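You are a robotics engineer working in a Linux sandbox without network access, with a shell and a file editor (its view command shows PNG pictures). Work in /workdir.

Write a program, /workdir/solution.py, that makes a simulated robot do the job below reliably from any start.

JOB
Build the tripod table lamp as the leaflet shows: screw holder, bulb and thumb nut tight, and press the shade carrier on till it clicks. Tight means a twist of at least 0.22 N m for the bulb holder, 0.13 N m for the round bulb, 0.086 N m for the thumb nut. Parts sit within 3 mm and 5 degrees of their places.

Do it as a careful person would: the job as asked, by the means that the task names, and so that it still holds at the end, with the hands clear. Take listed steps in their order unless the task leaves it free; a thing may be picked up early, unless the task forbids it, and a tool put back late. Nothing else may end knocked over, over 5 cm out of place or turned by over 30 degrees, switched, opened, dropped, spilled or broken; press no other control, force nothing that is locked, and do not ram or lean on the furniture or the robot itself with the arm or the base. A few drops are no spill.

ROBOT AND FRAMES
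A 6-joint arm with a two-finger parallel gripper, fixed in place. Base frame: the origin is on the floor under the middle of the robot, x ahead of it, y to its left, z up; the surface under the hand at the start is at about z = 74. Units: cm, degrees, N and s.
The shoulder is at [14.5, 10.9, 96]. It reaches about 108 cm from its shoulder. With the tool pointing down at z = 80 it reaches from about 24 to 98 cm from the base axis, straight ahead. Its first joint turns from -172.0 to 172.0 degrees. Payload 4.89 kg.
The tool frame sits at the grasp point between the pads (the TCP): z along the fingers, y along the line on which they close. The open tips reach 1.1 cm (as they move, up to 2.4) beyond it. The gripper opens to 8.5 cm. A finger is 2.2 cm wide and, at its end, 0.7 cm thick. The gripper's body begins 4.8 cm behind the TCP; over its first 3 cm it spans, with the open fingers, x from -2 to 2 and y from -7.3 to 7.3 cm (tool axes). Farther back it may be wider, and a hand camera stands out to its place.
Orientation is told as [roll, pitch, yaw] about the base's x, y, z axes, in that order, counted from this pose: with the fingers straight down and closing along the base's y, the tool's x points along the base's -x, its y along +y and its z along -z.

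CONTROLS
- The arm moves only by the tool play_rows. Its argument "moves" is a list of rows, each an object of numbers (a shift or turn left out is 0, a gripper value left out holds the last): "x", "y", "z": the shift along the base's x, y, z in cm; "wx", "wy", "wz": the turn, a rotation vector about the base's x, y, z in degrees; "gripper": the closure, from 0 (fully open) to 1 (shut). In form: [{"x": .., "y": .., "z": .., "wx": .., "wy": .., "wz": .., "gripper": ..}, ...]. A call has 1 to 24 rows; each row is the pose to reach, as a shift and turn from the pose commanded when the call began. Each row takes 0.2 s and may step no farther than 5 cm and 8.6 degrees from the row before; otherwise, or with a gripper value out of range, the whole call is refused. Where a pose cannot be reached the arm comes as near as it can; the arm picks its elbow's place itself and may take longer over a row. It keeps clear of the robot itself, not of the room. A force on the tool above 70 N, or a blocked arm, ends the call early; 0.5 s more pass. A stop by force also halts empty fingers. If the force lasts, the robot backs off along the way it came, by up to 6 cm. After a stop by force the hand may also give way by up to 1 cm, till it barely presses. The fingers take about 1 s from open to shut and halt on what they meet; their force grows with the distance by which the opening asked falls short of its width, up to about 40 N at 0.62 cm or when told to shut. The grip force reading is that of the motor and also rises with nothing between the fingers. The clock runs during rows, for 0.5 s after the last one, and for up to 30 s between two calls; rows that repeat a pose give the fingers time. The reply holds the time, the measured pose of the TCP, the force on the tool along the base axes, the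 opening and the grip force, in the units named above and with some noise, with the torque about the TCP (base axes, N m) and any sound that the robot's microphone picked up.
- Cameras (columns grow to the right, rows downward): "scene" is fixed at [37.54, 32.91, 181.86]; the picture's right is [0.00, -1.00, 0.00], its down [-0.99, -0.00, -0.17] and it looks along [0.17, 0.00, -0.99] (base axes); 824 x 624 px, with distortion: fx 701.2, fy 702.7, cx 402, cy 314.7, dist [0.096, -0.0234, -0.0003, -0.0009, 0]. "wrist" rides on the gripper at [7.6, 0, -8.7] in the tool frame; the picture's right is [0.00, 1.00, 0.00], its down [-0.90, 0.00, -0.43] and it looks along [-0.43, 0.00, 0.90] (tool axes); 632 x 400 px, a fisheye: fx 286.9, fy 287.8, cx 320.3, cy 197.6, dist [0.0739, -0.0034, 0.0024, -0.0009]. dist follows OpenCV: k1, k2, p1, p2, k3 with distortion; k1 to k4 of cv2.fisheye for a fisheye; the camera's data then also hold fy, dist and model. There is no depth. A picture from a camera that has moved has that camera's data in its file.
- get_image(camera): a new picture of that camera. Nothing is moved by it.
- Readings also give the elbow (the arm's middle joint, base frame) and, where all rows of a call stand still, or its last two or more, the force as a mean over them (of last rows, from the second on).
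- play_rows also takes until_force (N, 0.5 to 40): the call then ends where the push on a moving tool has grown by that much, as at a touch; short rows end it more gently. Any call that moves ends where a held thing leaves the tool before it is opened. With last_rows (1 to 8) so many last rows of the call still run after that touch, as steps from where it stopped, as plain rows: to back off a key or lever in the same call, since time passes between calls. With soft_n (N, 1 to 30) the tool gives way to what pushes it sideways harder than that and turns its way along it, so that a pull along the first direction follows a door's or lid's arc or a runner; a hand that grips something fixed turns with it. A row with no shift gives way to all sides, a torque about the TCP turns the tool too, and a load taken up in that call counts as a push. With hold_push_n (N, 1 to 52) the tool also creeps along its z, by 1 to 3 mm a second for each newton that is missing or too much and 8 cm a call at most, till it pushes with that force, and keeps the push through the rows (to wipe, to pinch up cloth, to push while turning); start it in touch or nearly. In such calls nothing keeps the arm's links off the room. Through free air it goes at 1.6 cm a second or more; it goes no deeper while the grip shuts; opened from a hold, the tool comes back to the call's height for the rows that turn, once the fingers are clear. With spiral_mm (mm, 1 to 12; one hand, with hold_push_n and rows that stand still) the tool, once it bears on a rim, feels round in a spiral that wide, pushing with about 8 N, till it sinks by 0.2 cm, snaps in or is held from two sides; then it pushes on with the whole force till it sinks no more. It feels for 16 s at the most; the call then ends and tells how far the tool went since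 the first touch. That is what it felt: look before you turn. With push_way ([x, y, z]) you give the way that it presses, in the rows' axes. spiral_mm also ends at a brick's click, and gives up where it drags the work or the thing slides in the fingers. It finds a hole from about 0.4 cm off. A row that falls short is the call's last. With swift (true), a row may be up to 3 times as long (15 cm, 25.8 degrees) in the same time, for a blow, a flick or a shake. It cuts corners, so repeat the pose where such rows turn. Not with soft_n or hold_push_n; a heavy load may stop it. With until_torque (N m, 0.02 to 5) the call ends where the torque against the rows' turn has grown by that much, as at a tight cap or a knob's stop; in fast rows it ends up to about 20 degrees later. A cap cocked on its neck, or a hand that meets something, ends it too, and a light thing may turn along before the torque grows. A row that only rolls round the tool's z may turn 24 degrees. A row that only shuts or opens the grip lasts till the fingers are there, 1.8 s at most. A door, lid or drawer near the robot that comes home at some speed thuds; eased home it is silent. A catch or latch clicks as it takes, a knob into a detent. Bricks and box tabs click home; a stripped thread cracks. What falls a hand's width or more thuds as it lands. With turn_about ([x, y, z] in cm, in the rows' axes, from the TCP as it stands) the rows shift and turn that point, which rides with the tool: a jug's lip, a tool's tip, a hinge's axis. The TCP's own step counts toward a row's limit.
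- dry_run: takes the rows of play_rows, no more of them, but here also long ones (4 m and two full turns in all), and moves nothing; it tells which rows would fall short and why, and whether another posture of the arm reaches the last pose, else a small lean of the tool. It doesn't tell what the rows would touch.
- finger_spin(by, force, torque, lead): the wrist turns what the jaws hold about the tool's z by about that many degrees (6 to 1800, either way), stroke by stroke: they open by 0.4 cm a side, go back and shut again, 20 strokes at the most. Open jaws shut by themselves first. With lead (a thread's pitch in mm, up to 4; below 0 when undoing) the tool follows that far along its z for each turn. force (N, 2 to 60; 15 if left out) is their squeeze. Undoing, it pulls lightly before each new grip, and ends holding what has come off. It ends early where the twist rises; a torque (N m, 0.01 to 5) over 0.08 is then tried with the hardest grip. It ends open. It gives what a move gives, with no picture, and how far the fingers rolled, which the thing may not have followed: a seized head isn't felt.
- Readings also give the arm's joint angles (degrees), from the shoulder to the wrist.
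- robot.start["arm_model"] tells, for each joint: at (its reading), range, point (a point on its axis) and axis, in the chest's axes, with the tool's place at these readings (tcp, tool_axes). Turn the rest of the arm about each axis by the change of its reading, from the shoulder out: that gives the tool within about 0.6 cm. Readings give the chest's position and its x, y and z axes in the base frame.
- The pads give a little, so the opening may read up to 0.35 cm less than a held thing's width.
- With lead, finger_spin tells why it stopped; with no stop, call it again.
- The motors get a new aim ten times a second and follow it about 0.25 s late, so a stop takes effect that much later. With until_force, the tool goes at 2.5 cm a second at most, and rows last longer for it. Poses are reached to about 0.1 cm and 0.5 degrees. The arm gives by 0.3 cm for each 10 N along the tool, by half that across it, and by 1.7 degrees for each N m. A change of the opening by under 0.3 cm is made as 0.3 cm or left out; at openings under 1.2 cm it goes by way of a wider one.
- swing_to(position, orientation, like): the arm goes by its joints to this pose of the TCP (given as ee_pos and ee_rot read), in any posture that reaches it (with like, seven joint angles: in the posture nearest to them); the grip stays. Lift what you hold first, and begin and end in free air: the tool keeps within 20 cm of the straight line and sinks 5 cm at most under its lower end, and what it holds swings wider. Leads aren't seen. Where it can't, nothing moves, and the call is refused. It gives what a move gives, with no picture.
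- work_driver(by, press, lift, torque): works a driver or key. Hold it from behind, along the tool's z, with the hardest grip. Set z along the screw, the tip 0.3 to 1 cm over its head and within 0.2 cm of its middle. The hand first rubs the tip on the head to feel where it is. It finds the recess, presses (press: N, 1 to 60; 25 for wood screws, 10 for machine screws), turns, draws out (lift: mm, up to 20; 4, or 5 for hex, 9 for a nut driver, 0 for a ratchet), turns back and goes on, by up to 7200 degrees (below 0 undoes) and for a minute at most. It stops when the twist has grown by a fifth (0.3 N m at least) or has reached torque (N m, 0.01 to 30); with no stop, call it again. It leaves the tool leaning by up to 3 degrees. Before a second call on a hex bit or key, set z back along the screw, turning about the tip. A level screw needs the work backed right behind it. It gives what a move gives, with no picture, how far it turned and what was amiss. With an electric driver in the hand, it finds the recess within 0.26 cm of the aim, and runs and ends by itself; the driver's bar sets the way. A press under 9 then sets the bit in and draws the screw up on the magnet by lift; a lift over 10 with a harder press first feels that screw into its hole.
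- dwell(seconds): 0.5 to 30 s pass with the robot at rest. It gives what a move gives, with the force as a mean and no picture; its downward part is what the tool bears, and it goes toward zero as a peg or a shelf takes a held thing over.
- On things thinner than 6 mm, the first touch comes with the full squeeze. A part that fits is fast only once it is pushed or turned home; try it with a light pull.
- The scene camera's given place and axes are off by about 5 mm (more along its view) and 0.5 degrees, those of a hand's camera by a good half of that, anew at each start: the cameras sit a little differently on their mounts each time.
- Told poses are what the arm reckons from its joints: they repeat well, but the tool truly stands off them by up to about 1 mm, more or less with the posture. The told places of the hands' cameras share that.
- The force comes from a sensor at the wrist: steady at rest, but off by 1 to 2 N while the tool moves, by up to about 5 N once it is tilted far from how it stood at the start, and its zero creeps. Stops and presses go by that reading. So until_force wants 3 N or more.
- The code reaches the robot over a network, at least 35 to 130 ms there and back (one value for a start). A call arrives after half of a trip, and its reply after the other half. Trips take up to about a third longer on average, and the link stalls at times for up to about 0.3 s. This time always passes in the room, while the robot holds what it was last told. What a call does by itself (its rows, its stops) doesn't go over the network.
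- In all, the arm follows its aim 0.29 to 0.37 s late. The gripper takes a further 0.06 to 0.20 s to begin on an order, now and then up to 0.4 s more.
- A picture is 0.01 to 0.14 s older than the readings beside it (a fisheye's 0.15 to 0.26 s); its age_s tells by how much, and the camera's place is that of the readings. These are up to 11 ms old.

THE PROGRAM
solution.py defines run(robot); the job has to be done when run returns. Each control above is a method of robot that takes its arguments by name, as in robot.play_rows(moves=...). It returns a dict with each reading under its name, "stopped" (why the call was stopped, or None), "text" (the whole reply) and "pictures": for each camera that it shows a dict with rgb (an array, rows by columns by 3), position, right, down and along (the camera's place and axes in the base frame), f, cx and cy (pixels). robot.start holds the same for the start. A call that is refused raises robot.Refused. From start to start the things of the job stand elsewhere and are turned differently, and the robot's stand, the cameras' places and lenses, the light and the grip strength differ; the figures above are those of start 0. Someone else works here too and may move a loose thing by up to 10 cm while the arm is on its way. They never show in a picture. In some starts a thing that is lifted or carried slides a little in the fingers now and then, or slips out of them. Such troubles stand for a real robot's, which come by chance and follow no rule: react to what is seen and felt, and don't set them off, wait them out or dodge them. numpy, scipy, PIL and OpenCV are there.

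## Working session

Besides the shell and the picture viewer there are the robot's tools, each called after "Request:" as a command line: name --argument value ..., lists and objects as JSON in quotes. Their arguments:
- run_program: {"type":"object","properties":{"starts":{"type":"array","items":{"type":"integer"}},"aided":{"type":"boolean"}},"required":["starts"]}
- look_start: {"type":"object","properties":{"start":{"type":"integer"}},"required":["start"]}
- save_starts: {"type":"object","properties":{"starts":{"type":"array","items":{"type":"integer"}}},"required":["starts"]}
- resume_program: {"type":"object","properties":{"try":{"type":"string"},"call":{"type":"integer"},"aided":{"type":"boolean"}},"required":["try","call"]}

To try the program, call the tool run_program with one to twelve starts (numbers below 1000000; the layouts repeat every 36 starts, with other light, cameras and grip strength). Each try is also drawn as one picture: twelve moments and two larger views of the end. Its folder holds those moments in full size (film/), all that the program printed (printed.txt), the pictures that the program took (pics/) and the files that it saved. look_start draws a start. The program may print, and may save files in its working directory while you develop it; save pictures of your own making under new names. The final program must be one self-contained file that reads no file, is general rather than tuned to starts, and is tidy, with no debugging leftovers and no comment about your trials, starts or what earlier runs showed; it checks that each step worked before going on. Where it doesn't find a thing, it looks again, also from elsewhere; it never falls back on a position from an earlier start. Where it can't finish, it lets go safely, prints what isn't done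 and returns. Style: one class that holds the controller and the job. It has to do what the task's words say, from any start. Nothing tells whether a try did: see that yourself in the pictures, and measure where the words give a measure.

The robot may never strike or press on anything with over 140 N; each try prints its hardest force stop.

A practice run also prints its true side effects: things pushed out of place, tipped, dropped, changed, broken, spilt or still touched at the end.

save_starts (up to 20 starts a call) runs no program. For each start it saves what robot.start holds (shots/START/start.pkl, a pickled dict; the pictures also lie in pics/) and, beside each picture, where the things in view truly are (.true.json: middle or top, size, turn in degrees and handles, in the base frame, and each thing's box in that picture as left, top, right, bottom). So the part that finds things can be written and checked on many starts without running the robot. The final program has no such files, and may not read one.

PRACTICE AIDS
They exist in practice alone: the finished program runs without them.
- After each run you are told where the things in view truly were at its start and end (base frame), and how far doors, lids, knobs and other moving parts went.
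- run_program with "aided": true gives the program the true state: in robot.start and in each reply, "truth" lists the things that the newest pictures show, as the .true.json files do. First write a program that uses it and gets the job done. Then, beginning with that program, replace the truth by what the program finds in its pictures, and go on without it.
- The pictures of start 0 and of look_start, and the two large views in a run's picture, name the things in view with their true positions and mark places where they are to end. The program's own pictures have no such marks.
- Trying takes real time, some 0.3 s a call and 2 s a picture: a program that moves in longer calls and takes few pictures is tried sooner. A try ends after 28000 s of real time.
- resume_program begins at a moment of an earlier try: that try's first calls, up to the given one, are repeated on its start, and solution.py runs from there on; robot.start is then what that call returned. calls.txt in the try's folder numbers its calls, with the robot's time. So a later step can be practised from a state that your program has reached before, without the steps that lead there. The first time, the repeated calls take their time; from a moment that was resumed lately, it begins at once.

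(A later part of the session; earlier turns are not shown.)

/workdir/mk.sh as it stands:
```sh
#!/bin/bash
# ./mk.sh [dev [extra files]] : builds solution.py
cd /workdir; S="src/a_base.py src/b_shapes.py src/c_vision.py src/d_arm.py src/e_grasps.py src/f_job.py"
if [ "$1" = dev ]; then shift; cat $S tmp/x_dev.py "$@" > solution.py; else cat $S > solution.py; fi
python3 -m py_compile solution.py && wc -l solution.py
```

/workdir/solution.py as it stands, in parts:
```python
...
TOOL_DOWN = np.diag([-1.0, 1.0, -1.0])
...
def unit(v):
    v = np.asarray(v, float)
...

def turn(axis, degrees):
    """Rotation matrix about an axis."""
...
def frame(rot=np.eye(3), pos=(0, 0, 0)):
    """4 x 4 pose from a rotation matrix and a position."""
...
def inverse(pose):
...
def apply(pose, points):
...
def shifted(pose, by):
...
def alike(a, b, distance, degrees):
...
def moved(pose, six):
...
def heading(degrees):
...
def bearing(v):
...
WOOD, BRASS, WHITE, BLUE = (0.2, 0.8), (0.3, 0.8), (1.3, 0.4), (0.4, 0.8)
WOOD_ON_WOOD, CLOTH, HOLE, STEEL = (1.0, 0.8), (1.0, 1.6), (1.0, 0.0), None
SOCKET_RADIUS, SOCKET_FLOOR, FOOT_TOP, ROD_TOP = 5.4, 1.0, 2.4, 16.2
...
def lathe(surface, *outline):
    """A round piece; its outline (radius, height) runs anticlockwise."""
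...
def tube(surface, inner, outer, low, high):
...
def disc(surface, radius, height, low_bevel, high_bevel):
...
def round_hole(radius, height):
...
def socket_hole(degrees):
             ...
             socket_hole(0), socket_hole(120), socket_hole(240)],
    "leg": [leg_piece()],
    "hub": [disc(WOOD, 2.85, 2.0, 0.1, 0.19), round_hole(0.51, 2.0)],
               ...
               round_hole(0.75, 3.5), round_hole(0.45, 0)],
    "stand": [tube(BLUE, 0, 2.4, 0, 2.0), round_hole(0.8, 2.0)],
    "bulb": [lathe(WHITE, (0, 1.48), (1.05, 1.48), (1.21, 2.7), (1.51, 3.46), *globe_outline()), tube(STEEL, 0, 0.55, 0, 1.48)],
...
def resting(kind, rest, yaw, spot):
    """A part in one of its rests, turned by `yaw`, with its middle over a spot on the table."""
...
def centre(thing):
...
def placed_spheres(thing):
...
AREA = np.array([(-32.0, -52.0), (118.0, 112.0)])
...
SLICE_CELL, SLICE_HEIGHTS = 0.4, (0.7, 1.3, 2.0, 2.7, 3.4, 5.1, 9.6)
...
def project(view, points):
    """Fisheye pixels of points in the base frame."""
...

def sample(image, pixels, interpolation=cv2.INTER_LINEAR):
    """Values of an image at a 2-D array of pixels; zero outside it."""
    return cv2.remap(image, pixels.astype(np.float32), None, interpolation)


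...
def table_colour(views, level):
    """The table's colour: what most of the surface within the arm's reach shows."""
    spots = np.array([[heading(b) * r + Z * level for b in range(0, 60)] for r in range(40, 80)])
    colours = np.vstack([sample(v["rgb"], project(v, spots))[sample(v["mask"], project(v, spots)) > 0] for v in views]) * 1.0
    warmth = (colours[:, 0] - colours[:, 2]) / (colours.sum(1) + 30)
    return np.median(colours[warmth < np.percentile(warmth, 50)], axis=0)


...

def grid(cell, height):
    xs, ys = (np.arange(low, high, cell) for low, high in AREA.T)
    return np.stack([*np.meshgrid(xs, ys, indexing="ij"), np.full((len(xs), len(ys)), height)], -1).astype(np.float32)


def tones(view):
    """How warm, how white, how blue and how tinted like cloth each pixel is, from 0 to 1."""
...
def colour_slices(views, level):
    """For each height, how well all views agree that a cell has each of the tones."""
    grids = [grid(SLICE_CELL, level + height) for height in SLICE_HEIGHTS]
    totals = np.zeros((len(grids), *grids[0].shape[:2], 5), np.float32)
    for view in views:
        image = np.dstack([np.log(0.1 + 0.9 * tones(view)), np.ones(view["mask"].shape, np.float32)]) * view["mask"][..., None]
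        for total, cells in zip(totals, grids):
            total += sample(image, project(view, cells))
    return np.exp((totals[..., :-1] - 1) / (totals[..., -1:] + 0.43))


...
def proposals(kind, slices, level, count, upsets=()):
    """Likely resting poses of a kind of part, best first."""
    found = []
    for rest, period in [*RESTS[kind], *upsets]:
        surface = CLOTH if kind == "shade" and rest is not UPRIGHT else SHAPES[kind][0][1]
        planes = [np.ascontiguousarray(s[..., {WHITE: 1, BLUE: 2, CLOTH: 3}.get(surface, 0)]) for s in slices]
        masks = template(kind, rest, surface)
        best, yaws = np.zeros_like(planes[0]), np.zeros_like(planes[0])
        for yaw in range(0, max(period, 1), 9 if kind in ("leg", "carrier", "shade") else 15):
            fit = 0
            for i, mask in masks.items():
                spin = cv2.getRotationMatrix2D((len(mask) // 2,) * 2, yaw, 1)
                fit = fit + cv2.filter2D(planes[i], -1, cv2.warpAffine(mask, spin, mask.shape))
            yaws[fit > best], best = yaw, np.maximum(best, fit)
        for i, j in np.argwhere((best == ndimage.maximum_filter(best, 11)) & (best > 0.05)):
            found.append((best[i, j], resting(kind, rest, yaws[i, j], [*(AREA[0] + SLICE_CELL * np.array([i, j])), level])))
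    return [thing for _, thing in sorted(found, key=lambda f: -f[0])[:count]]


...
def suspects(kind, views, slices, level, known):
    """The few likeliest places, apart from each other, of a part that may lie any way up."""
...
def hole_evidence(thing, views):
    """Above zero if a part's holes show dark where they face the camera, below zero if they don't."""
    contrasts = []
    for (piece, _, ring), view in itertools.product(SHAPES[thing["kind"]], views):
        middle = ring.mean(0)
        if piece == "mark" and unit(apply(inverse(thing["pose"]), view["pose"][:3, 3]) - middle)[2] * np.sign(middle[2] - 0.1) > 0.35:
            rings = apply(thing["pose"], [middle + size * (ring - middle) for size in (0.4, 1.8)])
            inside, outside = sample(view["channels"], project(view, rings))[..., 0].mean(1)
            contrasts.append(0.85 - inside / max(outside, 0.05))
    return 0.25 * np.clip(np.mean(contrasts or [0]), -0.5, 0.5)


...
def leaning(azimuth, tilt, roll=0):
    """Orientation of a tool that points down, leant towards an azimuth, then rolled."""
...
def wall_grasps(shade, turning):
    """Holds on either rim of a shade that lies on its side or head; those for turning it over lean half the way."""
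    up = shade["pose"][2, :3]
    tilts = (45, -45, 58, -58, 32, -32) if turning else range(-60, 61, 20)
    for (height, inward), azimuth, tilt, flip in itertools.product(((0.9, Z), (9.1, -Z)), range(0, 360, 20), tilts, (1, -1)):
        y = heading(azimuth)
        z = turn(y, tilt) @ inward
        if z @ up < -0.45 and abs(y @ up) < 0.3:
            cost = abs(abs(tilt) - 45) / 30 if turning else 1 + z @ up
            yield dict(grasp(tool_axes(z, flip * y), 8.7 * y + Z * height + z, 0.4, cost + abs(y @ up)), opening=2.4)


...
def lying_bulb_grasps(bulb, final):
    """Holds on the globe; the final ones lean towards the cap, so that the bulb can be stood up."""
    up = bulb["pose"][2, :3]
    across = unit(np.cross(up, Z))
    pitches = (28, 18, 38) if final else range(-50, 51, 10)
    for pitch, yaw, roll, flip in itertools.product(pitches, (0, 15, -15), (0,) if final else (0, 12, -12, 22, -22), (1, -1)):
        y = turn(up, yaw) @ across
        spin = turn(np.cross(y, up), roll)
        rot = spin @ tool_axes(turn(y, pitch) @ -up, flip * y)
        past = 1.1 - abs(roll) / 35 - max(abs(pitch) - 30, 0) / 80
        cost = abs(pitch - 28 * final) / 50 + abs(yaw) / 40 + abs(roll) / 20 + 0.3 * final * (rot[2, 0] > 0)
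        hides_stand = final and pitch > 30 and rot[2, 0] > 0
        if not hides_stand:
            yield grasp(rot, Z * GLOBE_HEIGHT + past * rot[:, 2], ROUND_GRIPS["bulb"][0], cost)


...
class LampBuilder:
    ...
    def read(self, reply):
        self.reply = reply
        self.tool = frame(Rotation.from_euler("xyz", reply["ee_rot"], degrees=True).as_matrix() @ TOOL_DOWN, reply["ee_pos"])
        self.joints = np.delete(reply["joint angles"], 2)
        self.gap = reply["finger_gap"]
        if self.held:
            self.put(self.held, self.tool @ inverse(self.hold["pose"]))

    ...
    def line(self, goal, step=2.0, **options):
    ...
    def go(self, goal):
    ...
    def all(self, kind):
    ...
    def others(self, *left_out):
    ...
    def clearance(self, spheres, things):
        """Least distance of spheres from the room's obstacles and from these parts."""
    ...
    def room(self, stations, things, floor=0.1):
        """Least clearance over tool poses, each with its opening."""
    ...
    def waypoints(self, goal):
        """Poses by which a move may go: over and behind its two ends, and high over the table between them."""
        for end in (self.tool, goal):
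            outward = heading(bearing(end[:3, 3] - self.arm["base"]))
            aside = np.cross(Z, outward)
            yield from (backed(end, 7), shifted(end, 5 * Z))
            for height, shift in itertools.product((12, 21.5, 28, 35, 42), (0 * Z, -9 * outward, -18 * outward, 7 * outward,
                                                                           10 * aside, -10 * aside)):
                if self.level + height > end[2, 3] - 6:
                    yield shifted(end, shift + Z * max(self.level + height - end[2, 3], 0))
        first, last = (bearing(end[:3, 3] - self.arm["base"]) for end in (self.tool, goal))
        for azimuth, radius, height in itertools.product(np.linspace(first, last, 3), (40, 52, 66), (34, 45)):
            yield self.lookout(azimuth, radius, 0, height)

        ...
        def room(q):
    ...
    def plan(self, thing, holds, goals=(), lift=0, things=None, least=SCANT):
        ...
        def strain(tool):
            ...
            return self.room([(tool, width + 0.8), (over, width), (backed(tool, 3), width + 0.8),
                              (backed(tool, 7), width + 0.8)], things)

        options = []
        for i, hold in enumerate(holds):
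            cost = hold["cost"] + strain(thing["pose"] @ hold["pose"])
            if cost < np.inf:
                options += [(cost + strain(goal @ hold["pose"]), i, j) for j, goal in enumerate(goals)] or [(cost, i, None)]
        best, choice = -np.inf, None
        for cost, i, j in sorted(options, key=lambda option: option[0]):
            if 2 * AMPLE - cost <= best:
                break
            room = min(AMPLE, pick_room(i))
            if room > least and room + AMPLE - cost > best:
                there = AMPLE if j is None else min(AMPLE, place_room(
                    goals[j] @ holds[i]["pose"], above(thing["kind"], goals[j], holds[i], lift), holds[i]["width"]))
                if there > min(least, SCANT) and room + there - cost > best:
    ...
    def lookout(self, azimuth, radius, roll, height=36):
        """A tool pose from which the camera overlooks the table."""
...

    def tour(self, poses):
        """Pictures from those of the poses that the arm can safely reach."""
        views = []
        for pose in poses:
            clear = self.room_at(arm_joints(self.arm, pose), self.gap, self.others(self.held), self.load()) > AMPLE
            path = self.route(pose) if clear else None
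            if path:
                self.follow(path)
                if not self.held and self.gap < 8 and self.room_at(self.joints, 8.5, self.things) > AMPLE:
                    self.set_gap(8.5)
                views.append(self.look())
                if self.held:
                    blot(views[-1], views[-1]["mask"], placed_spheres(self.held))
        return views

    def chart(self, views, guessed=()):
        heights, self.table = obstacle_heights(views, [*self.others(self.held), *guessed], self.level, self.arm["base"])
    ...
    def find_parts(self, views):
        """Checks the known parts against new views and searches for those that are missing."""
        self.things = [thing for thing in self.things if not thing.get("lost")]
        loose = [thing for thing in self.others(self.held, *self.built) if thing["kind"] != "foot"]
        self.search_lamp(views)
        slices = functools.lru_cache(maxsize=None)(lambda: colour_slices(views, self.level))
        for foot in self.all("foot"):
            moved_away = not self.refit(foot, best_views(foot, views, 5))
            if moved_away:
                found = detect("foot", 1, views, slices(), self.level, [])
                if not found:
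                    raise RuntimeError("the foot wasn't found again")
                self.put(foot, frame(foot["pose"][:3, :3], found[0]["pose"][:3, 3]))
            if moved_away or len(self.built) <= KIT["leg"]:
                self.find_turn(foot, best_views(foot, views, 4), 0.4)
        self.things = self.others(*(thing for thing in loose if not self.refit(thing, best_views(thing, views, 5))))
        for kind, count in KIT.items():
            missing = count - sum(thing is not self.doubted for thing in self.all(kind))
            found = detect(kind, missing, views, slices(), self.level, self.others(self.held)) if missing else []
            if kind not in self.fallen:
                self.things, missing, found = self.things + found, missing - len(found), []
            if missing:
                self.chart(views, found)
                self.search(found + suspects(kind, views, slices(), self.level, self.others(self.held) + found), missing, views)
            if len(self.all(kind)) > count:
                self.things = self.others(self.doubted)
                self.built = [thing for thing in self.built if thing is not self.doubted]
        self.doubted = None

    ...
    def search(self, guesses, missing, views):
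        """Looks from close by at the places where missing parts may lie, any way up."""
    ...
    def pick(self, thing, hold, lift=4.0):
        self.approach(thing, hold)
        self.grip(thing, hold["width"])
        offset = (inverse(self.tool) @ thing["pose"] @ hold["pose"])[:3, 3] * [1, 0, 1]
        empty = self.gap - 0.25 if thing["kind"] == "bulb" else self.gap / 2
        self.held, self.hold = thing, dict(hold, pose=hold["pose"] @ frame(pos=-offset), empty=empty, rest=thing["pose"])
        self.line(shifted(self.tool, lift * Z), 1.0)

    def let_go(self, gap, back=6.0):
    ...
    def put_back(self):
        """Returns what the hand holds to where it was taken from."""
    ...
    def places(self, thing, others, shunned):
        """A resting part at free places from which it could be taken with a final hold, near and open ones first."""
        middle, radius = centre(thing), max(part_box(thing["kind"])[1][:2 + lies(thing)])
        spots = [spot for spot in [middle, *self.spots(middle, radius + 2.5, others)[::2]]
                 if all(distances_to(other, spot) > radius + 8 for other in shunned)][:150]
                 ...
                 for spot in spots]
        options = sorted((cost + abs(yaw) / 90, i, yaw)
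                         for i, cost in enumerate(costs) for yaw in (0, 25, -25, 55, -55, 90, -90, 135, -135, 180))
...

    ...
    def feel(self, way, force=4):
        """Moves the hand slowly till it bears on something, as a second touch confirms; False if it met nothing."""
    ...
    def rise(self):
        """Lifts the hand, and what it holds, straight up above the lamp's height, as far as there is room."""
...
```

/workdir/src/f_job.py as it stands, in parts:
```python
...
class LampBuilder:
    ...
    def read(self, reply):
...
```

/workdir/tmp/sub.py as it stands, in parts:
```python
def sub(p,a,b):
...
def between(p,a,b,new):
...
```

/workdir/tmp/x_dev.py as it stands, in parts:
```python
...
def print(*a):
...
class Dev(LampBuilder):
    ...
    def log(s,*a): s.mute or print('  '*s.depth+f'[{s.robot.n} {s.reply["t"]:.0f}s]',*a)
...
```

```bash
cd /workdir && sed -n 641,1051p src/f_job.py
```

```text
        """Lowers a round part onto its base, feeling for the hole, till it sinks in or its thread holds against a light
        pull. False if it stays on the rim."""
        def over(lift, shift=0):
            return shifted(base["pose"] @ pose @ self.hold["pose"], lift * Z + shift)

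        def height():
            return self.tool[2, 3] - over(0)[2, 3]

        across = unit(over(0)[:3, 1] * [1, 1, 0])
        self.go(over(seat.looks[0], seat.beside * across))
        for lift in seat.looks:
            self.line(over(lift, seat.beside * across), 0.25, until_force=5)
            self.measure_hold(self.measure_base(base))
            self.settle(over(lift, seat.beside * across))
        if seat.beside:
            if not self.feel((seat.entry - 1.2 - height()) * Z):
                return False
            rim = self.tool[2, 3]
            self.line(shifted(self.tool, 0.5 * Z))
            view = self.measure_base(base)
            self.measure_tip(view, over(seat.entry)[2, 3] - rim)
        hanging = self.reply["wrist_force"][2]
        for along, aside in PROBES:
            self.settle(over(height(), along * np.cross(across, Z) + aside * across))
            self.feel(-(height() + 0.7) * Z)
            if 0.15 < height() < seat.entry - 0.15:
                self.feel(-(height() + 0.7) * Z, 9)
            if height() < min(0.45, seat.entry / 2):
                return True
            lift = (max(seat.entry - height(), 0) + 0.3) * Z
            self.line(shifted(self.tool, lift), 0.3)
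            if self.held["kind"] in THREADS and hanging - self.reply["wrist_force"][2] > 3.5:
                self.line(shifted(self.tool, -lift), 0.3)
                return True
        return False

    def plant(self, foot, pose, seat):
        """Dips a tilted leg's corner into its socket, slides it to the two far walls and stands the leg up there."""
        def over(lift, *shifts):
            _, *ways = leading_corner(foot["pose"] @ pose, self.hold)
            return shifted(above("leg", foot["pose"] @ pose, self.hold, seat.entry + lift), np.dot(shifts, ways))

        def height():
            return self.tool[2, 3] - over(0, 0, 0)[2, 3]

        self.go(over(seat.looks[0], 0, seat.beside))
        self.measure_hold(self.measure_base(foot))
        self.settle(over(seat.looks[0] - 1, 0, seat.beside))
        if not self.feel(-seat.looks[0] * Z):
            return False
        rim, seen = height(), self.hold["pose"]
        _, ahead, outward = leading_corner(foot["pose"] @ pose, self.hold)
        slides = ((0.05 * Z, 0.9 * outward), (0.02 * Z - 0.05 * outward, 1.3 * ahead - 0.22 * Z), (0.04 * Z, 0.8 * ahead))
        for probe in LEG_PROBES:
            self.line(shifted(self.tool, (rim + 0.4 - height()) * Z), 0.3)
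            self.settle(over(rim + 0.4, *probe))
            self.feel(-1.2 * Z)
            if height() < rim - 0.1 and all(self.line(shifted(self.tool, ease)) and self.feel(way, 3) for ease, way in slides):
                self.stand_up(foot["pose"] @ pose)
                self.feel(-1.6 * Z, 8)
                if tip(self.held)[2] < foot["pose"][2, 3] + FOOT_TOP + rim - 0.8 * seat.entry:
                    return True
                self.line(shifted(self.tool, 1.8 * Z), 0.3)
                self.hold["pose"] = seen
        return False

    def stand_up(self, place):
        """Turns the leg upright about its leading corner. If the walls were felt well off where they were seen,
        the leg has pivoted between the pads by that much."""
        leg, pads = self.held, self.pads()
        corner, ahead, outward = leading_corner(place, self.hold)
        sweep = np.cross(pads[:3, 1], tip(leg) - pads[:3, 3]) * [1, 1, 0]
        off = (corner - 0.08 * ahead - leading_corner(leg["pose"], self.hold)[0]) @ unit(sweep)
        pivot = np.degrees((off - np.clip(off, -0.2, 0.2)) / np.linalg.norm(sweep))
        leg["pose"] = pads @ frame(turn(Y, pivot)) @ inverse(pads) @ leg["pose"]
        self.hold["pose"] = inverse(leg["pose"]) @ self.tool
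        shift = leading_corner(leg["pose"], self.hold)[0] - corner + 0.07 * ahead + 0.05 * outward
        self.line(shifted(place @ self.hold["pose"], shift), 0.3)

    def feel(self, way, force=4):
        """Moves the hand slowly till it bears on something, as a second touch confirms; False if it met nothing."""
        goal, idle, last = shifted(self.tool, way), np.array(self.reply["wrist_force"]), None
        while not self.line(goal, 0.08, until_force=force):
            if (idle - self.reply["wrist_force"]) @ unit(way) > 0.6 * force or last is not None and alike(last, self.tool, 0.1, 2):
                return True
            last = self.tool
        return (idle - self.reply["wrist_force"]) @ unit(way) > 0.6 * force

    def measure_base(self, base):
        """Takes a picture, which it returns, and measures in it where the part is that takes the next one."""
        view, root = self.look(), base if base["kind"] == "stand" else self.one("foot")
        seen = self.refit(root, [view], least=SEEN if base is root else GLIMPSED)
        if base["kind"] == "carrier":
            seen |= self.refit(base, [view], (base["pose"], (0.03, 0.03, 0, 0.6, 0.6, 3)))
        if base["kind"] == "shade":
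            seen |= self.refit(base, [view], (base["pose"] @ frame(pos=Z * BOSS_TOP), (0.15, 0.15, 0, 0.7, 0.7, 3)))
        if not seen:
            raise RuntimeError(f"the {base['kind']} isn't where it was")
        return view

    def release(self, thing, place):
        """Opens the fingers, backs off and checks that the part has stayed in its place."""
        self.let_go(self.hold["width"] + (0.8 if thing["kind"] == "leg" else 1.5))
        thing["pose"] = place
        seen = self.refit(thing, [self.look()], (frame(pos=centre(thing)), (0.15, 0.15, 0.05, 1, 1, 2)))
        turned = difference(place, thing["pose"])[5] if thing["kind"] == "carrier" else 0
        thing["pose"] = place @ frame(turn(Z, turned))
        if not seen:
            self.doubted = thing
            raise RuntimeError(f"the {thing['kind']} doesn't show in its place")

    # ------------------------------------------------------------ the lamp's place

    def lamp_at(self, pose):
        """Copies of the foot and all that is built on it, with the foot at this pose."""
        foot = self.one("foot")
        return [part(thing["kind"], pose @ inverse(foot["pose"]) @ thing["pose"]) for thing in self.group(foot)]

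    def move_foot(self, suits, yaws):
        """Sees to it that the foot stands at a pose that `suits` accepts."""
        foot = self.one("foot")
        for tries in itertools.count():
            if suits(foot["pose"]):
                return
            if tries == 3:
                raise RuntimeError("the foot doesn't come to stand right")
            self.carry_foot(*self.foot_move(suits, yaws))

    def foot_move(self, suits, yaws):
        """The least move of the foot to a pose that suits, also if it turns out a little off: hold, pose and lift."""
        foot = self.one("foot")
        start, loose = foot["pose"], self.others(foot, *self.built)
        plate = placed_spheres(foot)[placed_spheres(foot)[:, 2] < self.level + 2]
        ways = [spot - start[:3, 3] for spot in self.spots(start[:3, 3], 10.5, loose, (48, 80))]
        nudges = [2.5 * heading(azimuth) for azimuth in range(0, 360, 45)]
        ways += [way for way in nudges if self.clearance(plate + np.r_[way, 0], loose) > 0]
        options = []
        for way in [0 * Z, *ways]:
            sweep = np.vstack([plate + np.r_[step, 0] for step in np.linspace(0 * Z, way, 12)[1:]])
            rises = (rise for rise in (0, 2.7, 4.2, 6.2) if not way.any() or self.clearance(sweep + [0, 0, rise, 0], loose) > 0)
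            for rise in itertools.islice(rises, 1):
                options += [(np.linalg.norm(way) / 8 + rise / 2 + abs(yaw) / 120, 1.8 + rise,
                             frame(turn(Z, yaw) @ start[:3, :3], start[:3, 3] + way)) for yaw in yaws]
        for errors in (FOOT_ERRORS, FOOT_ERRORS[:1]):
            for _, lift, pose in sorted(options, key=lambda option: option[0]):
                if all(suits(pose @ frame(turn(Z, yaw), (x, y, 0))) for x, y, yaw in errors):
                    holds = [hold for hold in grasps(foot, True)
                             if self.in_reach(shifted(start @ hold["pose"], lift * Z), shifted(pose @ hold["pose"], lift * Z))]
                    choice = self.plan(foot, holds, [pose], lift, loose)
                    if choice:
                        return choice[0], pose, lift
        raise RuntimeError("there is no good place for the lamp")

    def in_reach(self, start, end):
        """Whether the tool can go straight from one pose to another without a jump of the arm."""
        joints = [arm_joints(self.arm, pose) for pose in [start] + straight(start, end, 3)]
        return all(q is not None for q in joints) and abs(np.diff(joints, axis=0)).max(initial=0) < 30

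    def carry_foot(self, hold, pose, lift):
        """Lifts the foot by its rod, just clear of what is in the way, and sets it down at a pose."""
        foot = self.one("foot")
        try:
            self.pick(foot, hold, lift)
            self.line(shifted(pose @ self.hold["pose"], lift * Z), 1.5)
        finally:
            if self.held is foot:
                self.feel((pose[2, 3] - foot["pose"][2, 3] - 1.0) * Z, 11)
                self.let_go(hold["opening"])
            self.put(foot, frame(turn(Z, bearing(foot["pose"][:3, 0])), [*foot["pose"][:2, 3], pose[2, 3]]))
        views = [self.look(), *self.close_views(centre(foot), (22, 26, 30), ((0, 25, 0),))]
        if not self.find_turn(foot, views, 0.4):
            raise RuntimeError("the foot isn't where it was put")

    def site_suits(self, pose):
        """Whether all remaining parts can be fetched and fitted with the foot at this pose."""
        spot = pose[:3, 3]
        if not 50 < np.linalg.norm((spot - self.arm["base"])[:2]) < 77:
            return False
        if self.clearance(np.array([[*(spot + Z * height), 10.5] for height in (20, 27, 34)]), []) < AMPLE:
            return False
        things, stages = self.others(self.one("foot"), *self.built) + self.lamp_at(pose), []
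        for thing in map(self.one, STACK):
            if not self.is_built(thing):
                seat = SEATS[thing["kind"]]
                stages.append((thing, seat, things))
                base = next(other["pose"] for other in things if other["kind"] == seat.base)
                fitted = part(thing["kind"], base @ seat_poses(thing["kind"], seat)[0] @ frame(pos=-seat.travel * Z))
                things = [fitted if other is thing else other for other in things]
        return all(self.seat_plan(*stage) for stage in reversed(stages))

    # ------------------------------------------------------------ the steps

    def fit_leg(self, number):
        if len(self.built) >= number:
            return
        legs = [leg for leg in self.all("leg") if not self.is_built(leg)]
        if not legs:
            raise RuntimeError("a leg wasn't found")
        leg = max(legs, key=lambda leg: (bool(leg.get("askew")), bool(self.plan(leg, grasps(leg, True)))))
        self.make_ready(leg)
        loose = self.others(self.one("foot"), *self.built)
        self.move_foot(lambda pose: self.seat_plan(leg, SEATS["leg"], loose + self.lamp_at(pose)), range(-160, 180, 20))
        place = self.insert(leg, SEATS["leg"])
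        self.built.append(leg)
        leg["surface"] = WOOD_ON_WOOD
        self.release(leg, place)

    def choose_site(self):
        for kind in STACK:
            self.make_ready(self.one(kind))
        self.move_foot(self.site_suits, [0])

    def straighten(self, leg):
        """Pinches a standing leg's faces, which sets it upright in its socket, and pushes it home."""
        choice = self.plan(leg, standing_leg_grasps(leg), least=BARE)
        if not choice:
            raise RuntimeError("there is no room to straighten a leg")
        self.approach(leg, choice[0])
        self.grip(leg, choice[0]["width"])
        self.feel(-1.2 * Z, 7)
        self.let_go(2.6, 7)

    def sight_legs(self):
        """Measures from several sides how the tripod is turned, as carrier and shade have to line up with it."""
        foot = self.one("foot")
        views = self.close_views(foot["pose"][:3, 3] + 4 * Z, (22, 26, 30, 35),
                                 ((0, 25, -60), (0, 45, -45), (0, 40, 0), (0, 45, 45), (0, 25, 60)))
        if len(views) > 1:
            self.refit(foot, views, (foot["pose"], (0.4, 0.4, 0.08, 0, 0, 3)))

    def fit(self, kind):
        thing = self.one(kind)
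        if not self.is_built(thing):
            self.make_ready(thing)
            if kind == "hub":
                for leg in self.all("leg"):
                    self.straighten(leg)
            elif kind == "carrier":
                self.sight_legs()
            elif kind == "nut":
                self.fit("shade")
            place = self.insert(thing, SEATS[kind])
            self.built.append(thing)
            if kind in THREADS:
                self.centre_on(thing, place)
            else:
                self.release(thing, place)
        elif kind in THREADS:
            choice = self.plan(thing, grasps(thing, True))
            if not choice:
                raise RuntimeError(f"there is no room to turn the {kind}")
            self.approach(thing, choice[0])
        if kind in THREADS:
            self.screw(thing)
        elif kind == "carrier":
            self.press(thing)

    def centre_on(self, thing, place):
        """Loosens the grip on a part that has just been set on, and puts the tool on that part's axis."""
        width, low = ROUND_GRIPS[thing["kind"]]
        tool = frame(leaning(bearing(-self.tool[:3, 0]), 0), thing["pose"][:3, 3] + Z * (low + finger_reach(width)))
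        self.held, thing["pose"] = None, place
        self.set_gap(width + 1.0)
        self.settle(tool)

    def screw(self, thing):
        """Spins a part down its thread, then tightens it to its twist."""
        kind = thing["kind"]
        pitch, seat = THREADS[kind][0], SEATS[kind]
        try:
            for _ in range(8):
                self.read(self.robot.finger_spin(by=1800, lead=pitch, torque=0.07, force=15))
                thing["turned"] = thing.get("turned", 0) + self.reply.get("fingers rolled", 0)
                stop = self.reply["stopped"]
                if stop and "twist" not in stop:
                    self.doubted = thing
                    raise RuntimeError(f"the {kind} doesn't screw on ({stop})")
                if stop and thing["turned"] / 360 * pitch / 10 > 0.8 * seat.travel:
                    break
            else:
                raise RuntimeError(f"the {kind} doesn't screw home")
            thing["pose"] = self.one(seat.base)["pose"] @ frame(pos=Z * (seat.height - seat.travel))
            self.tighten(thing)
            if kind == "nut":
                self.line_up(thing)
        finally:
            self.let_go(ROUND_GRIPS[kind][0] + 1.5)

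    def twist_felt(self, readings):
        twists = []
        for _ in range(readings):
            self.pause()
            twists.append(self.reply["ft_torque"][2])
        return np.mean(twists)

    def take_turn(self, thing):
        """Grips a screwed part anew with the wrist wound back and bears down on it; returns the idle twist."""
        width = ROUND_GRIPS[thing["kind"]][0]
        self.set_gap(width + 1.0)
        if self.joints[5] > 90:
            self.line(self.tool @ frame(turn(Z, -90)))
        self.settle(frame(leaning(bearing(-self.tool[:3, 0]) + self.joints[5] + 60, 0), thing["grip"]))
        idle = self.twist_felt(5)
        self.grip(thing, width)
        self.line(shifted(self.tool, -THREADS[thing["kind"]][2] * Z))
        return idle

    def tighten(self, thing):
        """Turns a part in small steps till it bears its twist."""
        kind, thing["grip"] = thing["kind"], self.tool[:3, 3]
        tight = THREADS[kind][1]
        for _ in range(4):
            idle = self.take_turn(thing)
            while self.joints[5] < 60:
                felt = self.reply["ft_torque"][2] - idle
                if felt > tight and self.twist_felt(4) - idle > tight:
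                    return
                self.line(self.tool @ frame(turn(Z, 2.5 if felt > 0.6 * tight and kind != "nut" else 5)))
        raise RuntimeError(f"the {kind} doesn't get tight")

    def line_up(self, nut):
        """Turns the tight nut on, which takes shade and carrier along, till the spokes stand between the legs.
        If the carrier rides up meanwhile, it is pushed home again."""
        shade, foot = self.one("shade"), self.one("foot")
        shade["pose"] = frame(turn(Z, bearing(shade["pose"][:3, 0])), [*self.tool[:2, 3], shade["pose"][2, 3]])
        for tries in range(12):
            if not self.find_turn(shade, [self.look()], 0.15):
                raise RuntimeError("the shade doesn't show")
            way = (bearing(shade["pose"][:3, 0]) - bearing(foot["pose"][:3, 0]) - SEAT_YAWS["shade"][0] + 3) % 120 - 3
            if shade["pose"][2, 3] > self.one("carrier")["pose"][2, 3] + SEATS["shade"].height + 0.25:
                self.feel(-1.0 * Z, 18)
                continue
            if way < 1.5 + tries / 8:
                return
            way = min(0.85 * way, 60) if way > 10 else way
            if self.joints[5] + way > 75:
                self.take_turn(nut)
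            self.follow([self.tool @ frame(turn(Z, yaw)) for yaw in np.linspace(0, way, int(way / 3) + 2)[1:]])
            self.put(shade, shade["pose"] @ frame(turn(Z, -way)))
        raise RuntimeError("the shade doesn't line up with the legs")

    def press(self, carrier):
        """Shuts the fingers round the carrier's stud, which sets it upright, and presses on its saddle till it clicks.
        Each new try is made across the last one."""
        across = carrier["across"] = 90 - carrier.get("across", 90)
        holds = [dict(grasp(leaning(azimuth, 0), Z * (SADDLE_TOP + 0.5), 1.0), opening=3.2) for azimuth in (across, across + 180)]
        upright = part("carrier", frame(turn(Z, bearing(carrier["pose"][:3, 0])), carrier["pose"][:3, 3]))
        choice = self.plan(upright, holds, things=self.others(carrier))
        if not choice:
            raise RuntimeError("there is no room to press the carrier")
        tool = upright["pose"] @ choice[0]["pose"]
        self.set_gap(3.2)
        self.go(backed(tool, 5))
        self.line(tool, 0.5, until_force=5)
        self.set_gap(1.0)
        idle, clicked = self.reply["wrist_force"][2], False
        while not clicked and self.reply["wrist_force"][2] - idle < 40 and self.tool[2, 3] > tool[2, 3] - 2.5:
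            self.line(shifted(self.tool, -0.2 * Z))
            clicked = "snap" in str(self.reply.get("heard"))
        for _ in range(3):
            self.line(shifted(self.tool, 0.8 * Z))
        self.line(backed(tool, 5), 1.0)
        if not clicked:
            raise RuntimeError("the carrier doesn't click on")
        height = SEATS["carrier"].height - SEATS["carrier"].travel
        carrier["pose"] = frame(upright["pose"][:3, :3], apply(self.one("holder")["pose"], height * Z))

    def rise(self):
        """Lifts the hand, and what it holds, straight up above the lamp's height, as far as there is room."""
        def room(pose):
            return self.room_at(arm_joints(self.arm, pose), self.gap, self.others(self.held))

        lowest = placed_spheres(self.held)[:, 2].min() if self.held else self.tool[2, 3]
        least = min(0, room(self.tool) - 0.2)
        poses = straight(self.tool, shifted(self.tool, max(self.level + 29.5 - lowest, 0) * Z), 1.5)
        self.follow(list(itertools.takewhile(lambda pose: room(pose) > least, poses)))

    def attempt(self, step):
        """Runs a step; after a failure it looks over the table again, empties the hand and tries anew."""
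        for tries in range(12):
            try:
                if tries and step != self.survey:
                    self.rise()
                    self.survey()
                    self.put_back()
                step()
                return True
            except self.troubles as trouble:
                print(f"Trouble: {trouble}.")
        return False

    def withdraw(self):
        """Puts down what the hand holds and lifts it clear of the table."""
        self.rise()
        self.put_back()
        self.go(self.lookout(bearing(self.tool[:3, 3] - self.arm["base"]), 48, 0, 38))

    def build(self):
        steps = [("finding the parts", self.survey), *((f"leg {n}", functools.partial(self.fit_leg, n)) for n in (1, 2, 3)),
                 ("placing the foot", self.choose_site), *((kind, functools.partial(self.fit, kind)) for kind in STACK)]
        while steps and self.attempt(steps[0][1]):
            steps.pop(0)
        try:
            self.withdraw()
        except self.troubles as trouble:
            print(f"Trouble: {trouble}.")
        print("Not done: " + ", ".join(name for name, _ in steps) + "." if steps else "The lamp is built.")


def run(robot):
    LampBuilder(robot).build()
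```

```bash
cd /workdir && cp -r src tmp/src_0720 && awk 'length>126 {print FNR": "length": "$0}' solution.py
```

```text
163: 128:     "bulb": [lathe(WHITE, (0, 1.48), (1.05, 1.48), (1.21, 2.7), (1.51, 3.46), *globe_outline()), tube(STEEL, 0, 0.55, 0, 1.48)],
393: 129:     return p[..., :2] * (off_axis * np.polyval(view["bend"], off_axis ** 2) / radius)[..., None] * view["focal"] + view["middle"]
580: 127:         image = np.dstack([np.log(0.1 + 0.9 * tones(view)), np.ones(view["mask"].shape, np.float32)]) * view["mask"][..., None]
622: 131:     light = sum(np.where(sample(v["mask"], project(v, spots)), sample(v["channels"], project(v, spots))[..., 0], 1) for v in views)
709: 134:         if piece == "mark" and unit(apply(inverse(thing["pose"]), view["pose"][:3, 3]) - middle)[2] * np.sign(middle[2] - 0.1) > 0.35:
740: 134:     return max((tried(dict(best, pose=pose), views, known) for pose in [best["pose"], *lookalikes(best)]), key=lambda trial: trial[0])
1077: 127:     """Holds on a lying leg's slanted middle; the final ones lean so that it can be stood up with the hand clear of the rod."""
1079: 128:     up = max((side * face for face in (Y, np.cross(middle, Y)) for side in (1, -1)), key=lambda face: leg["pose"][2, :3] @ face)
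1199: 133:     return [dict(grasp(upright @ leaning(azimuth, 0), upright @ [-0.8, 0, 2.9], 2 * LEG_THICK), opening=3.8) for azimuth in (0, 180)]
1434: 133:         return frame(leaning(azimuth, 6, roll), self.arm["base"] * [1, 1, 0] + heading(azimuth) * radius + Z * (self.level + height))
1542: 128:                 self.search(found + suspects(kind, views, slices(), self.level, self.others(self.held) + found), missing, views)
1565: 127:                     close = self.close_views(centre(guess), (21, 25, 30), ((-90, 10, 0), (0, 5, 0), (90, 10, 0), (150, 45, 0)))
1746: 127:         """Moves a part to a better place; one that is upset it turns over on the way if it can. False if it can't be moved."""
1899: 127:             if height() < rim - 0.1 and all(self.line(shifted(self.tool, ease)) and self.feel(way, 3) for ease, way in slides):
1925: 131:             if (idle - self.reply["wrist_force"]) @ unit(way) > 0.6 * force or last is not None and alike(last, self.tool, 0.1, 2):
1981: 128:             rises = (rise for rise in (0, 2.7, 4.2, 6.2) if not way.any() or self.clearance(sweep + [0, 0, rise, 0], loose) > 0)
1989: 127:                              if self.in_reach(shifted(start @ hold["pose"], lift * Z), shifted(pose @ hold["pose"], lift * Z))]
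2187: 130:         holds = [dict(grasp(leaning(azimuth, 0), Z * (SADDLE_TOP + 0.5), 1.0), opening=3.2) for azimuth in (across, across + 180)]
```

```bash
cd /workdir && cat tmp/sub.py; cat tmp/simall.sh; awk 'length>120' solution.py | wc -l; python3 -m pyflakes solution.py 2>&1 | head; python3 -c "import pycodestyle" 2>&1
```

```text
def sub(p,a,b):
    p=p if '/' in p else {'a':'src/a_base.py','b':'src/b_shapes.py','c':'src/c_vision.py','d':'src/d_arm.py','e':'src/e_grasps.py','f':'src/f_job.py','x':'tmp/x_dev.py'}[p]
    s=open(p).read(); assert s.count(a)>=1,(p,a); open(p,'w').write(s.replace(a,b))
def between(p,a,b,new):
    p=p if '/' in p else {'a':'src/a_base.py','b':'src/b_shapes.py','c':'src/c_vision.py','d':'src/d_arm.py','e':'src/e_grasps.py','f':'src/f_job.py','x':'tmp/x_dev.py'}[p]
    s=open(p).read(); i=s.index(a); j=s.index(b,i+1); open(p,'w').write(s[:i]+new+s[j:])
#!/bin/bash
cd /workdir; export OMP_NUM_THREADS=1 OPENBLAS_NUM_THREADS=1
echo ${@:-$(seq 0 35)} | tr ' ' '\n' | xargs -P2 -I{} sh -c "timeout ${T:-40} python3 tmp/t_sim.py {} 2>&1 | tail -1 | grep . || echo {} timeout" | sort -n
44
python3.13: No module named pyflakes
Traceback (most recent call last):
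  File "<string>", line 1, in <module>
    import pycodestyle
ModuleNotFoundError: No module named 'pycodestyle'
```

```bash
cd /workdir && cat > tmp/wrapl.py <<'EOF'
import ast, io, tokenize, glob, sys
LIM=120
def wrap_file(p):
    changed=True; skip=set()
    while changed:
        changed=False
        src=open(p).read(); lines=src.split('\n')
        toks=list(tokenize.generate_tokens(io.StringIO(src).readline))
        for ln,l in enumerate(lines,1):
            if len(l)<=LIM or l in skip: continue
            stack=[]; cands=[]
            for i,t in enumerate(toks):
                if t.start[0]>ln: break
                if t.type==tokenize.OP and t.string in '([{': stack.append(t.end[1])
                elif t.type==tokenize.OP and t.string in ')]}': stack.pop()
                if t.start[0]==ln and stack:
                    if t.type==tokenize.OP and t.string==',' and t.end[1]<len(l):
                        cands.append((len(stack),1,t.end[1],stack[-1]))
                    elif t.type==tokenize.NAME and t.string in('for','if') and t.start[1]>len(l)-len(l.lstrip()):
                        cands.append((len(stack),0,t.start[1]-1,stack[-1]))
            ok=[c for c in cands if c[2]<=LIM and c[3]+len(l[c[2]:].strip())<=LIM and c[2]>c[3]]
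            if not ok: skip.add(l); print('MANUAL',p,ln,l); continue
            d,k,at,ind=min(ok,key=lambda c:(c[0],c[1],-c[2]))
            new=[l[:at].rstrip(),' '*ind+l[at:].strip()]
            print('\n'.join(new)); lines[ln-1:ln]=new
            out='\n'.join(lines); assert ast.dump(ast.parse(out))==ast.dump(ast.parse(src))
            open(p,'w').write(out); changed=True; break
for p in sorted(glob.glob('src/*.py')): wrap_file(p)
EOF
python3 tmp/wrapl.py
```

```text
    "foot": [disc(WOOD, 7.51, FOOT_TOP, 0.13, 0.2), tube(STEEL, 0, 0.68, FOOT_TOP, 14.2),
             tube(STEEL, 0, 0.49, 14.2, ROD_TOP),
    "holder": [lathe(WHITE, (0, 0), (2.77, 0), (2.8, 0.4), (2.22, 0.4), (2.22, 2.88), (2.13, 2.88), (2.13, 3.58),
                     (0, 3.58)),
    "bulb": [lathe(WHITE, (0, 1.48), (1.05, 1.48), (1.21, 2.7), (1.51, 3.46), *globe_outline()),
             tube(STEEL, 0, 0.55, 0, 1.48)],
    "shade": [tube(BRASS, 0, 1.18, BOSS_BOTTOM, BOSS_TOP), round_hole(0.31, BOSS_TOP),
              tube(CLOTH, 8.54, 8.85, 0, 10.03),
    "nut": [(frame(turn(Y, 90), Z * 1.3), 360), (frame(turn(Y, 141), Z * 2.23), 360),
            (frame(turn(Y, 180), Z * 2.4), 0)],
    return p[..., :2] * (off_axis * np.polyval(view["bend"],
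                                               off_axis ** 2) / radius)[..., None] * view["focal"] + view["middle"]
    colours = np.vstack([sample(v["rgb"], project(v, spots))[sample(v["mask"], project(v, spots)) > 0]
                         for v in views]) * 1.0
    return frame(pos=centre(thing)), (shift, shift, level, rock, rock,
                                      10 * (kind in ("foot", "leg", "carrier", "shade")))
        image = np.dstack([np.log(0.1 + 0.9 * tones(view)),
                           np.ones(view["mask"].shape, np.float32)]) * view["mask"][..., None]
            found.append((best[i, j],
                          resting(kind, rest, yaws[i, j], [*(AREA[0] + SLICE_CELL * np.array([i, j])), level])))
    spots = apply(foot["pose"],
                  [[heading(a + b) * SOCKET_RADIUS + Z * FOOT_TOP for a in range(120)] for b in (0, 120, 240)])
    light = sum(np.where(sample(v["mask"], project(v, spots)), sample(v["channels"], project(v, spots))[..., 0], 1)
                for v in views)
    trials = [tried(thing, views, known) for thing in guesses
              if not any(overlaps(thing, other, 0.6) for other in known)]
        if piece == "mark" and unit(apply(inverse(thing["pose"]),
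                                          view["pose"][:3, 3]) - middle)[2] * np.sign(middle[2] - 0.1) > 0.35:
MANUAL src/c_vision.py 370     """The best fit, with its score, of a part that has fallen onto its seat; the shade may also hang lower round the lamp."""
    return max((tried(dict(best, pose=pose), views, known) for pose in [best["pose"], *lookalikes(best)]),
               key=lambda trial: trial[0])
    return np.vstack([hand, links[4:], beads(first - 0.22 * side, first + 0.22 * side, 7.0, 3),
                      beads(first, second, 5.0, 3),
            yield grasp(rot, Z * height + past * rot[:, 2], width,
                        1.8 - past + rot[:, 2] @ up + 3 * abs(rot[:, 1] @ up))
    for (height, inward), azimuth, tilt, flip in itertools.product(((0.9, Z), (9.1, -Z)), range(0, 360, 20), tilts,
                                                                   (1, -1)):
MANUAL src/e_grasps.py 83     """Holds on a lying leg's slanted middle; the final ones lean so that it can be stood up with the hand clear of the rod."""
    up = max((side * face for face in (Y, np.cross(middle, Y)) for side in (1, -1)),
             key=lambda face: leg["pose"][2, :3] @ face)
    for pitch, yaw, roll, flip in itertools.product(pitches, (0, 15, -15), (0,)
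                                                    if final else (0, 12, -12, 22, -22), (1, -1)):
                 for share, height in ((0, 4.5), (0, 3.5), (0.25, 3.3), (0.5, 3.3), (0.65, 2.6))
                 for past in (1.1, 0.85, 0.6)]
    return [dict(grasp(upright @ leaning(azimuth, 0), upright @ [-0.8, 0, 2.9], 2 * LEG_THICK), opening=3.8)
            for azimuth in (0, 180)]
        self.tool = frame(Rotation.from_euler("xyz", reply["ee_rot"], degrees=True).as_matrix() @ TOOL_DOWN,
                          reply["ee_pos"])
MANUAL src/f_job.py 110         """Clearance of the whole arm; below zero also if it comes too near itself, or nearer to the table than `floor`."""
            for height, shift in itertools.product((12, 21.5, 28, 35, 42),
                                                   (0 * Z, -9 * outward, -18 * outward, 7 * outward,
                options += [(cost + strain(goal @ hold["pose"]), i, j)
                            for j, goal in enumerate(goals)] or [(cost, i, None)]
        return frame(leaning(azimuth, 6, roll),
                     self.arm["base"] * [1, 1, 0] + heading(azimuth) * radius + Z * (self.level + height))
MANUAL src/f_job.py 299         """Pictures of a spot with the hand rolled, tilted and turned aside in these ways, each from as near as is safe."""
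            views += self.tour([pose for pose in poses
                                if self.room([(pose, self.gap)], self.others(self.held)) > 2.5][:1])
                self.search(found + suspects(kind, views, slices(), self.level, self.others(self.held) + found),
                            missing, views)
MANUAL src/f_job.py 354         """Looks for the part that is due, if it is missing, on the lamp. One that stands on its thread may stay there."""
                    close = self.close_views(centre(guess), (21, 25, 30),
                                             ((-90, 10, 0), (0, 5, 0), (90, 10, 0), (150, 45, 0)))
        self.held, self.hold = thing, dict(hold, pose=hold["pose"] @ frame(pos=-offset), empty=empty,
                                           rest=thing["pose"])
        costs = [np.linalg.norm(spot - middle) / 12 - min(self.clearance(np.r_[spot + 10 * Z, radius + 7][None], []),
                                                          0) / 2
MANUAL src/f_job.py 554         """Moves a part to a better place; one that is upset it turns over on the way if it can. False if it can't be moved."""
        slides = ((0.05 * Z, 0.9 * outward), (0.02 * Z - 0.05 * outward, 1.3 * ahead - 0.22 * Z),
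                  (0.04 * Z, 0.8 * ahead))
            if height() < rim - 0.1 and all(self.line(shifted(self.tool, ease)) and self.feel(way, 3)
                                            for ease, way in slides):
MANUAL src/f_job.py 735             if (idle - self.reply["wrist_force"]) @ unit(way) > 0.6 * force or last is not None and alike(last, self.tool, 0.1, 2):
            rises = (rise for rise in (0, 2.7, 4.2, 6.2)
                     if not way.any() or self.clearance(sweep + [0, 0, rise, 0], loose) > 0)
                             if self.in_reach(shifted(start @ hold["pose"], lift * Z),
                                              shifted(pose @ hold["pose"], lift * Z))]
        holds = [dict(grasp(leaning(azimuth, 0), Z * (SADDLE_TOP + 0.5), 1.0), opening=3.2)
                 for azimuth in (across, across + 180)]
        steps = [("finding the parts", self.survey),
                 *((f"leg {n}", functools.partial(self.fit_leg, n)) for n in (1, 2, 3)),
```

```bash
cd /workdir && cat > tmp/e1.py <<'EOF'
exec(open('tmp/sub.py').read())
between('b','    "foot": [disc(WOOD, 7.51','    "leg": [leg_piece','''    "foot": [disc(WOOD, 7.51, FOOT_TOP, 0.13, 0.2), socket_hole(0), socket_hole(120), socket_hole(240),
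             tube(STEEL, 0, 0.68, FOOT_TOP, 14.2), tube(STEEL, 0, 0.49, 14.2, ROD_TOP)],
''')
between('b','    "holder": [lathe(WHITE','    "stand": [tube','''    "holder": [lathe(WHITE, (0, 0), (2.77, 0), (2.8, 0.4), (2.22, 0.4), (2.22, 2.88), (2.13, 2.88), (2.13, 3.58),
                     (0, 3.58)), round_hole(0.75, 3.5), round_hole(0.45, 0)],
''')
between('c','    return p[..., :2] * (off_axis','\n\n\ndef sample','''    bent = off_axis * np.polyval(view["bend"], off_axis ** 2)
    return p[..., :2] * (bent / radius)[..., None] * view["focal"] + view["middle"]''')
between('c','    colours = np.vstack([sample(v["rgb"]','    warmth = (colours','''    shown = [sample(v["rgb"], project(v, spots))[sample(v["mask"], project(v, spots)) > 0] for v in views]
    colours = np.vstack(shown).astype(float)
''')
between('c','    return frame(pos=centre(thing)), (shift, shift, level, rock','\n\n\ndef grid','''    spin = 10 * (kind in ("foot", "leg", "carrier", "shade"))
    return frame(pos=centre(thing)), (shift, shift, level, rock, rock, spin)''')
between('c','        image = np.dstack([np.log(0.1','        for total, cells','''        image = np.dstack([np.log(0.1 + 0.9 * tones(view)), np.ones(view["mask"].shape, np.float32)])
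        image = image * view["mask"][..., None]
''')
between('c','            found.append((best[i, j],','    return [thing for _, thing','''            spot = [*(AREA[0] + SLICE_CELL * np.array([i, j])), level]
            found.append((best[i, j], resting(kind, rest, yaws[i, j], spot)))
''')
between('c','    spots = apply(foot["pose"],\n','    light = sum(','''    rings = [[heading(a + b) * SOCKET_RADIUS + Z * FOOT_TOP for a in range(120)] for b in (0, 120, 240)]
    spots = apply(foot["pose"], rings)
''')
between('c','        if piece == "mark" and unit(apply(','            rings = apply(thing','''        sight = apply(inverse(thing["pose"]), view["pose"][:3, 3])
        if piece == "mark" and unit(sight - middle)[2] * np.sign(middle[2] - 0.1) > 0.35:
''')
sub('c','''"""The best fit, with its score, of a part that has fallen onto its seat; the shade may also hang lower round the lamp."""''',
 '''"""The score and best fit of a part that has fallen onto its seat; the shade may hang lower, round the lamp."""''')
sub('e','''"""Holds on a lying leg's slanted middle; the final ones lean so that it can be stood up with the hand clear of the rod."""''',
 '''"""Holds on a lying leg's slanted middle; the final ones lean, to keep the hand off the rod once it stands."""''')
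between('e','    for (height, inward), azimuth, tilt, flip','        y = heading(azimuth)','''    rims = ((0.9, Z), (9.1, -Z))
    for (height, inward), azimuth, tilt, flip in itertools.product(rims, range(0, 360, 20), tilts, (1, -1)):
''')
between('e','    for pitch, yaw, roll, flip in itertools.product(pitches','        y = turn(up, yaw)','''    rolls = (0,) if final else (0, 12, -12, 22, -22)
    for pitch, yaw, roll, flip in itertools.product(pitches, (0, 15, -15), rolls, (1, -1)):
''')
between('f','        self.tool = frame(Rotation.from_euler','        self.joints = np.delete','''        rot = Rotation.from_euler("xyz", reply["ee_rot"], degrees=True).as_matrix()
        self.tool = frame(rot @ TOOL_DOWN, reply["ee_pos"])
''')
sub('f','''"""Clearance of the whole arm; below zero also if it comes too near itself, or nearer to the table than `floor`."""''',
 '''"""Clearance of the whole arm; below zero also if it comes too near itself or within `floor` of the table."""''')
between('f','            for height, shift in itertools.product((12, 21.5','                if self.level + height >','''            shifts = (0 * Z, -9 * outward, -18 * outward, 7 * outward, 10 * aside, -10 * aside)
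            for height, shift in itertools.product((12, 21.5, 28, 35, 42), shifts):
''')
between('f','                options += [(cost + strain(goal','        best, choice = -np.inf','''                pairs = [(cost + strain(goal @ hold["pose"]), i, j) for j, goal in enumerate(goals)]
                options += pairs or [(cost, i, None)]
''')
between('f','        return frame(leaning(azimuth, 6, roll),','\n\n    def tour','''        spot = self.arm["base"] * [1, 1, 0] + heading(azimuth) * radius + Z * (self.level + height)
        return frame(leaning(azimuth, 6, roll), spot)''')
sub('f','''"""Pictures of a spot with the hand rolled, tilted and turned aside in these ways, each from as near as is safe."""''',
 '''"""Pictures of a spot, from as near as is safe, with the hand rolled, tilted and turned aside in these ways."""''')
between('f','            views += self.tour([pose for pose in poses\n','        return views\n\n    def calibrate','''            safe = [pose for pose in poses if self.room([(pose, self.gap)], self.others(self.held)) > 2.5]
            views += self.tour(safe[:1])
''')
between('f','                self.search(found + suspects','            if len(self.all(kind)) > count','''                guesses = found + suspects(kind, views, slices(), self.level, self.others(self.held) + found)
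                self.search(guesses, missing, views)
''')
sub('f','''"""Looks for the part that is due, if it is missing, on the lamp. One that stands on its thread may stay there."""''',
 '''"""Looks on the lamp for the part that is due, if it is missing. One that stands on its thread may stay."""''')
between('f','        self.held, self.hold = thing, dict(hold, pose=hold["pose"] @ frame(pos=-offset)','        self.line(shifted(self.tool, lift * Z), 1.0)','''        self.hold = dict(hold, pose=hold["pose"] @ frame(pos=-offset), empty=empty, rest=thing["pose"])
        self.held = thing
''')
between('f','        costs = [np.linalg.norm(spot - middle) / 12','        options = sorted((cost + abs(yaw)','''        cramped = [max(-self.clearance(np.r_[spot + 10 * Z, radius + 7][None], []), 0) for spot in spots]
        costs = [np.linalg.norm(spot - middle) / 12 + lack / 2 for spot, lack in zip(spots, cramped)]
''')
sub('f','''"""Moves a part to a better place; one that is upset it turns over on the way if it can. False if it can't be moved."""''',
 '''"""Moves a part to a better place, turning over an upset one if it can. False if the part can't be moved."""''')
between('f','        goal, idle, last = shifted(self.tool, way)','\n    def measure_base','''        goal, idle, last = shifted(self.tool, way), np.array(self.reply["wrist_force"]), None

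        def bears():
            return (idle - self.reply["wrist_force"]) @ unit(way) > 0.6 * force

        while not self.line(goal, 0.08, until_force=force):
            if bears() or last is not None and alike(last, self.tool, 0.1, 2):
                return True
            last = self.tool
        return bears()
''')
between('f','        """Puts down what the hand holds and lifts it clear','        self.go(self.lookout(bearing(self.tool[:3, 3] - self.arm["base"]), 48','''        """Puts down what the hand holds, on the spot if it can't go back, and lifts the hand clear of the table."""
        try:
            self.rise()
            self.put_back()
        finally:
            if self.held:
                self.feel((self.level - 1.0 - placed_spheres(self.held)[:, 2].min()) * Z)
                self.let_go(self.hold["opening"])
''')
EOF
python3 tmp/e1.py && ./mk.sh && awk 'length>120 {print FNR": "length": "$0}' solution.py; grep -n 'SHAPES\["foot"\]\|SHAPES\[kind\]\[0\]' solution.py | head; grep -n "def robot_spheres" -A16 solution.py | tail -6; grep -n 'steps = \[("finding' -A4 solution.py;  grep -n '"shade": \[tube' -A3 solution.py
```

```text
2294 solution.py
611:        surface = CLOTH if kind == "shade" and rest is not UPRIGHT else SHAPES[kind][0][1]
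677:    found, least = [], FOUND if SHAPES[kind][0][1] == WHITE else SEEN
952-    return np.vstack([hand, links[4:], beads(first - 0.22 * side, first + 0.22 * side, 7.0, 3),
953-                      beads(first, second, 5.0, 3),
954-                      beads(second - 0.2 * (third - second), third, 4.7, 3),
955-                      beads(third - 2 * tool[:3, 2], third + 4 * tool[:3, 2], 4.7, 3)]), leeway
956-
957-
2281:        steps = [("finding the parts", self.survey),
2282-                 *((f"leg {n}", functools.partial(self.fit_leg, n)) for n in (1, 2, 3)),
2283-                 ("placing the foot", self.choose_site), *((kind, functools.partial(self.fit, kind)) for kind in STACK)]
2284-        while steps and self.attempt(steps[0][1]):
2285-            steps.pop(0)
169:    "shade": [tube(BRASS, 0, 1.18, BOSS_BOTTOM, BOSS_TOP), round_hole(0.31, BOSS_TOP),
170-              tube(CLOTH, 8.54, 8.85, 0, 10.03),
171-              *(wire(BRASS, heading(a) * 1.3 + Z * 9.5, heading(a) * 8.3 + Z * 9.5, 0.17) for a in (0, 120, 240))],
172-    "nut": [lathe(BRASS, (0, 0), (0.9, 0), (0.92, 0.25), (1.3, 0.42), (1.3, 1.73), (1.13, 1.97), (0.53, 2.3), (0, 2.4)),
```

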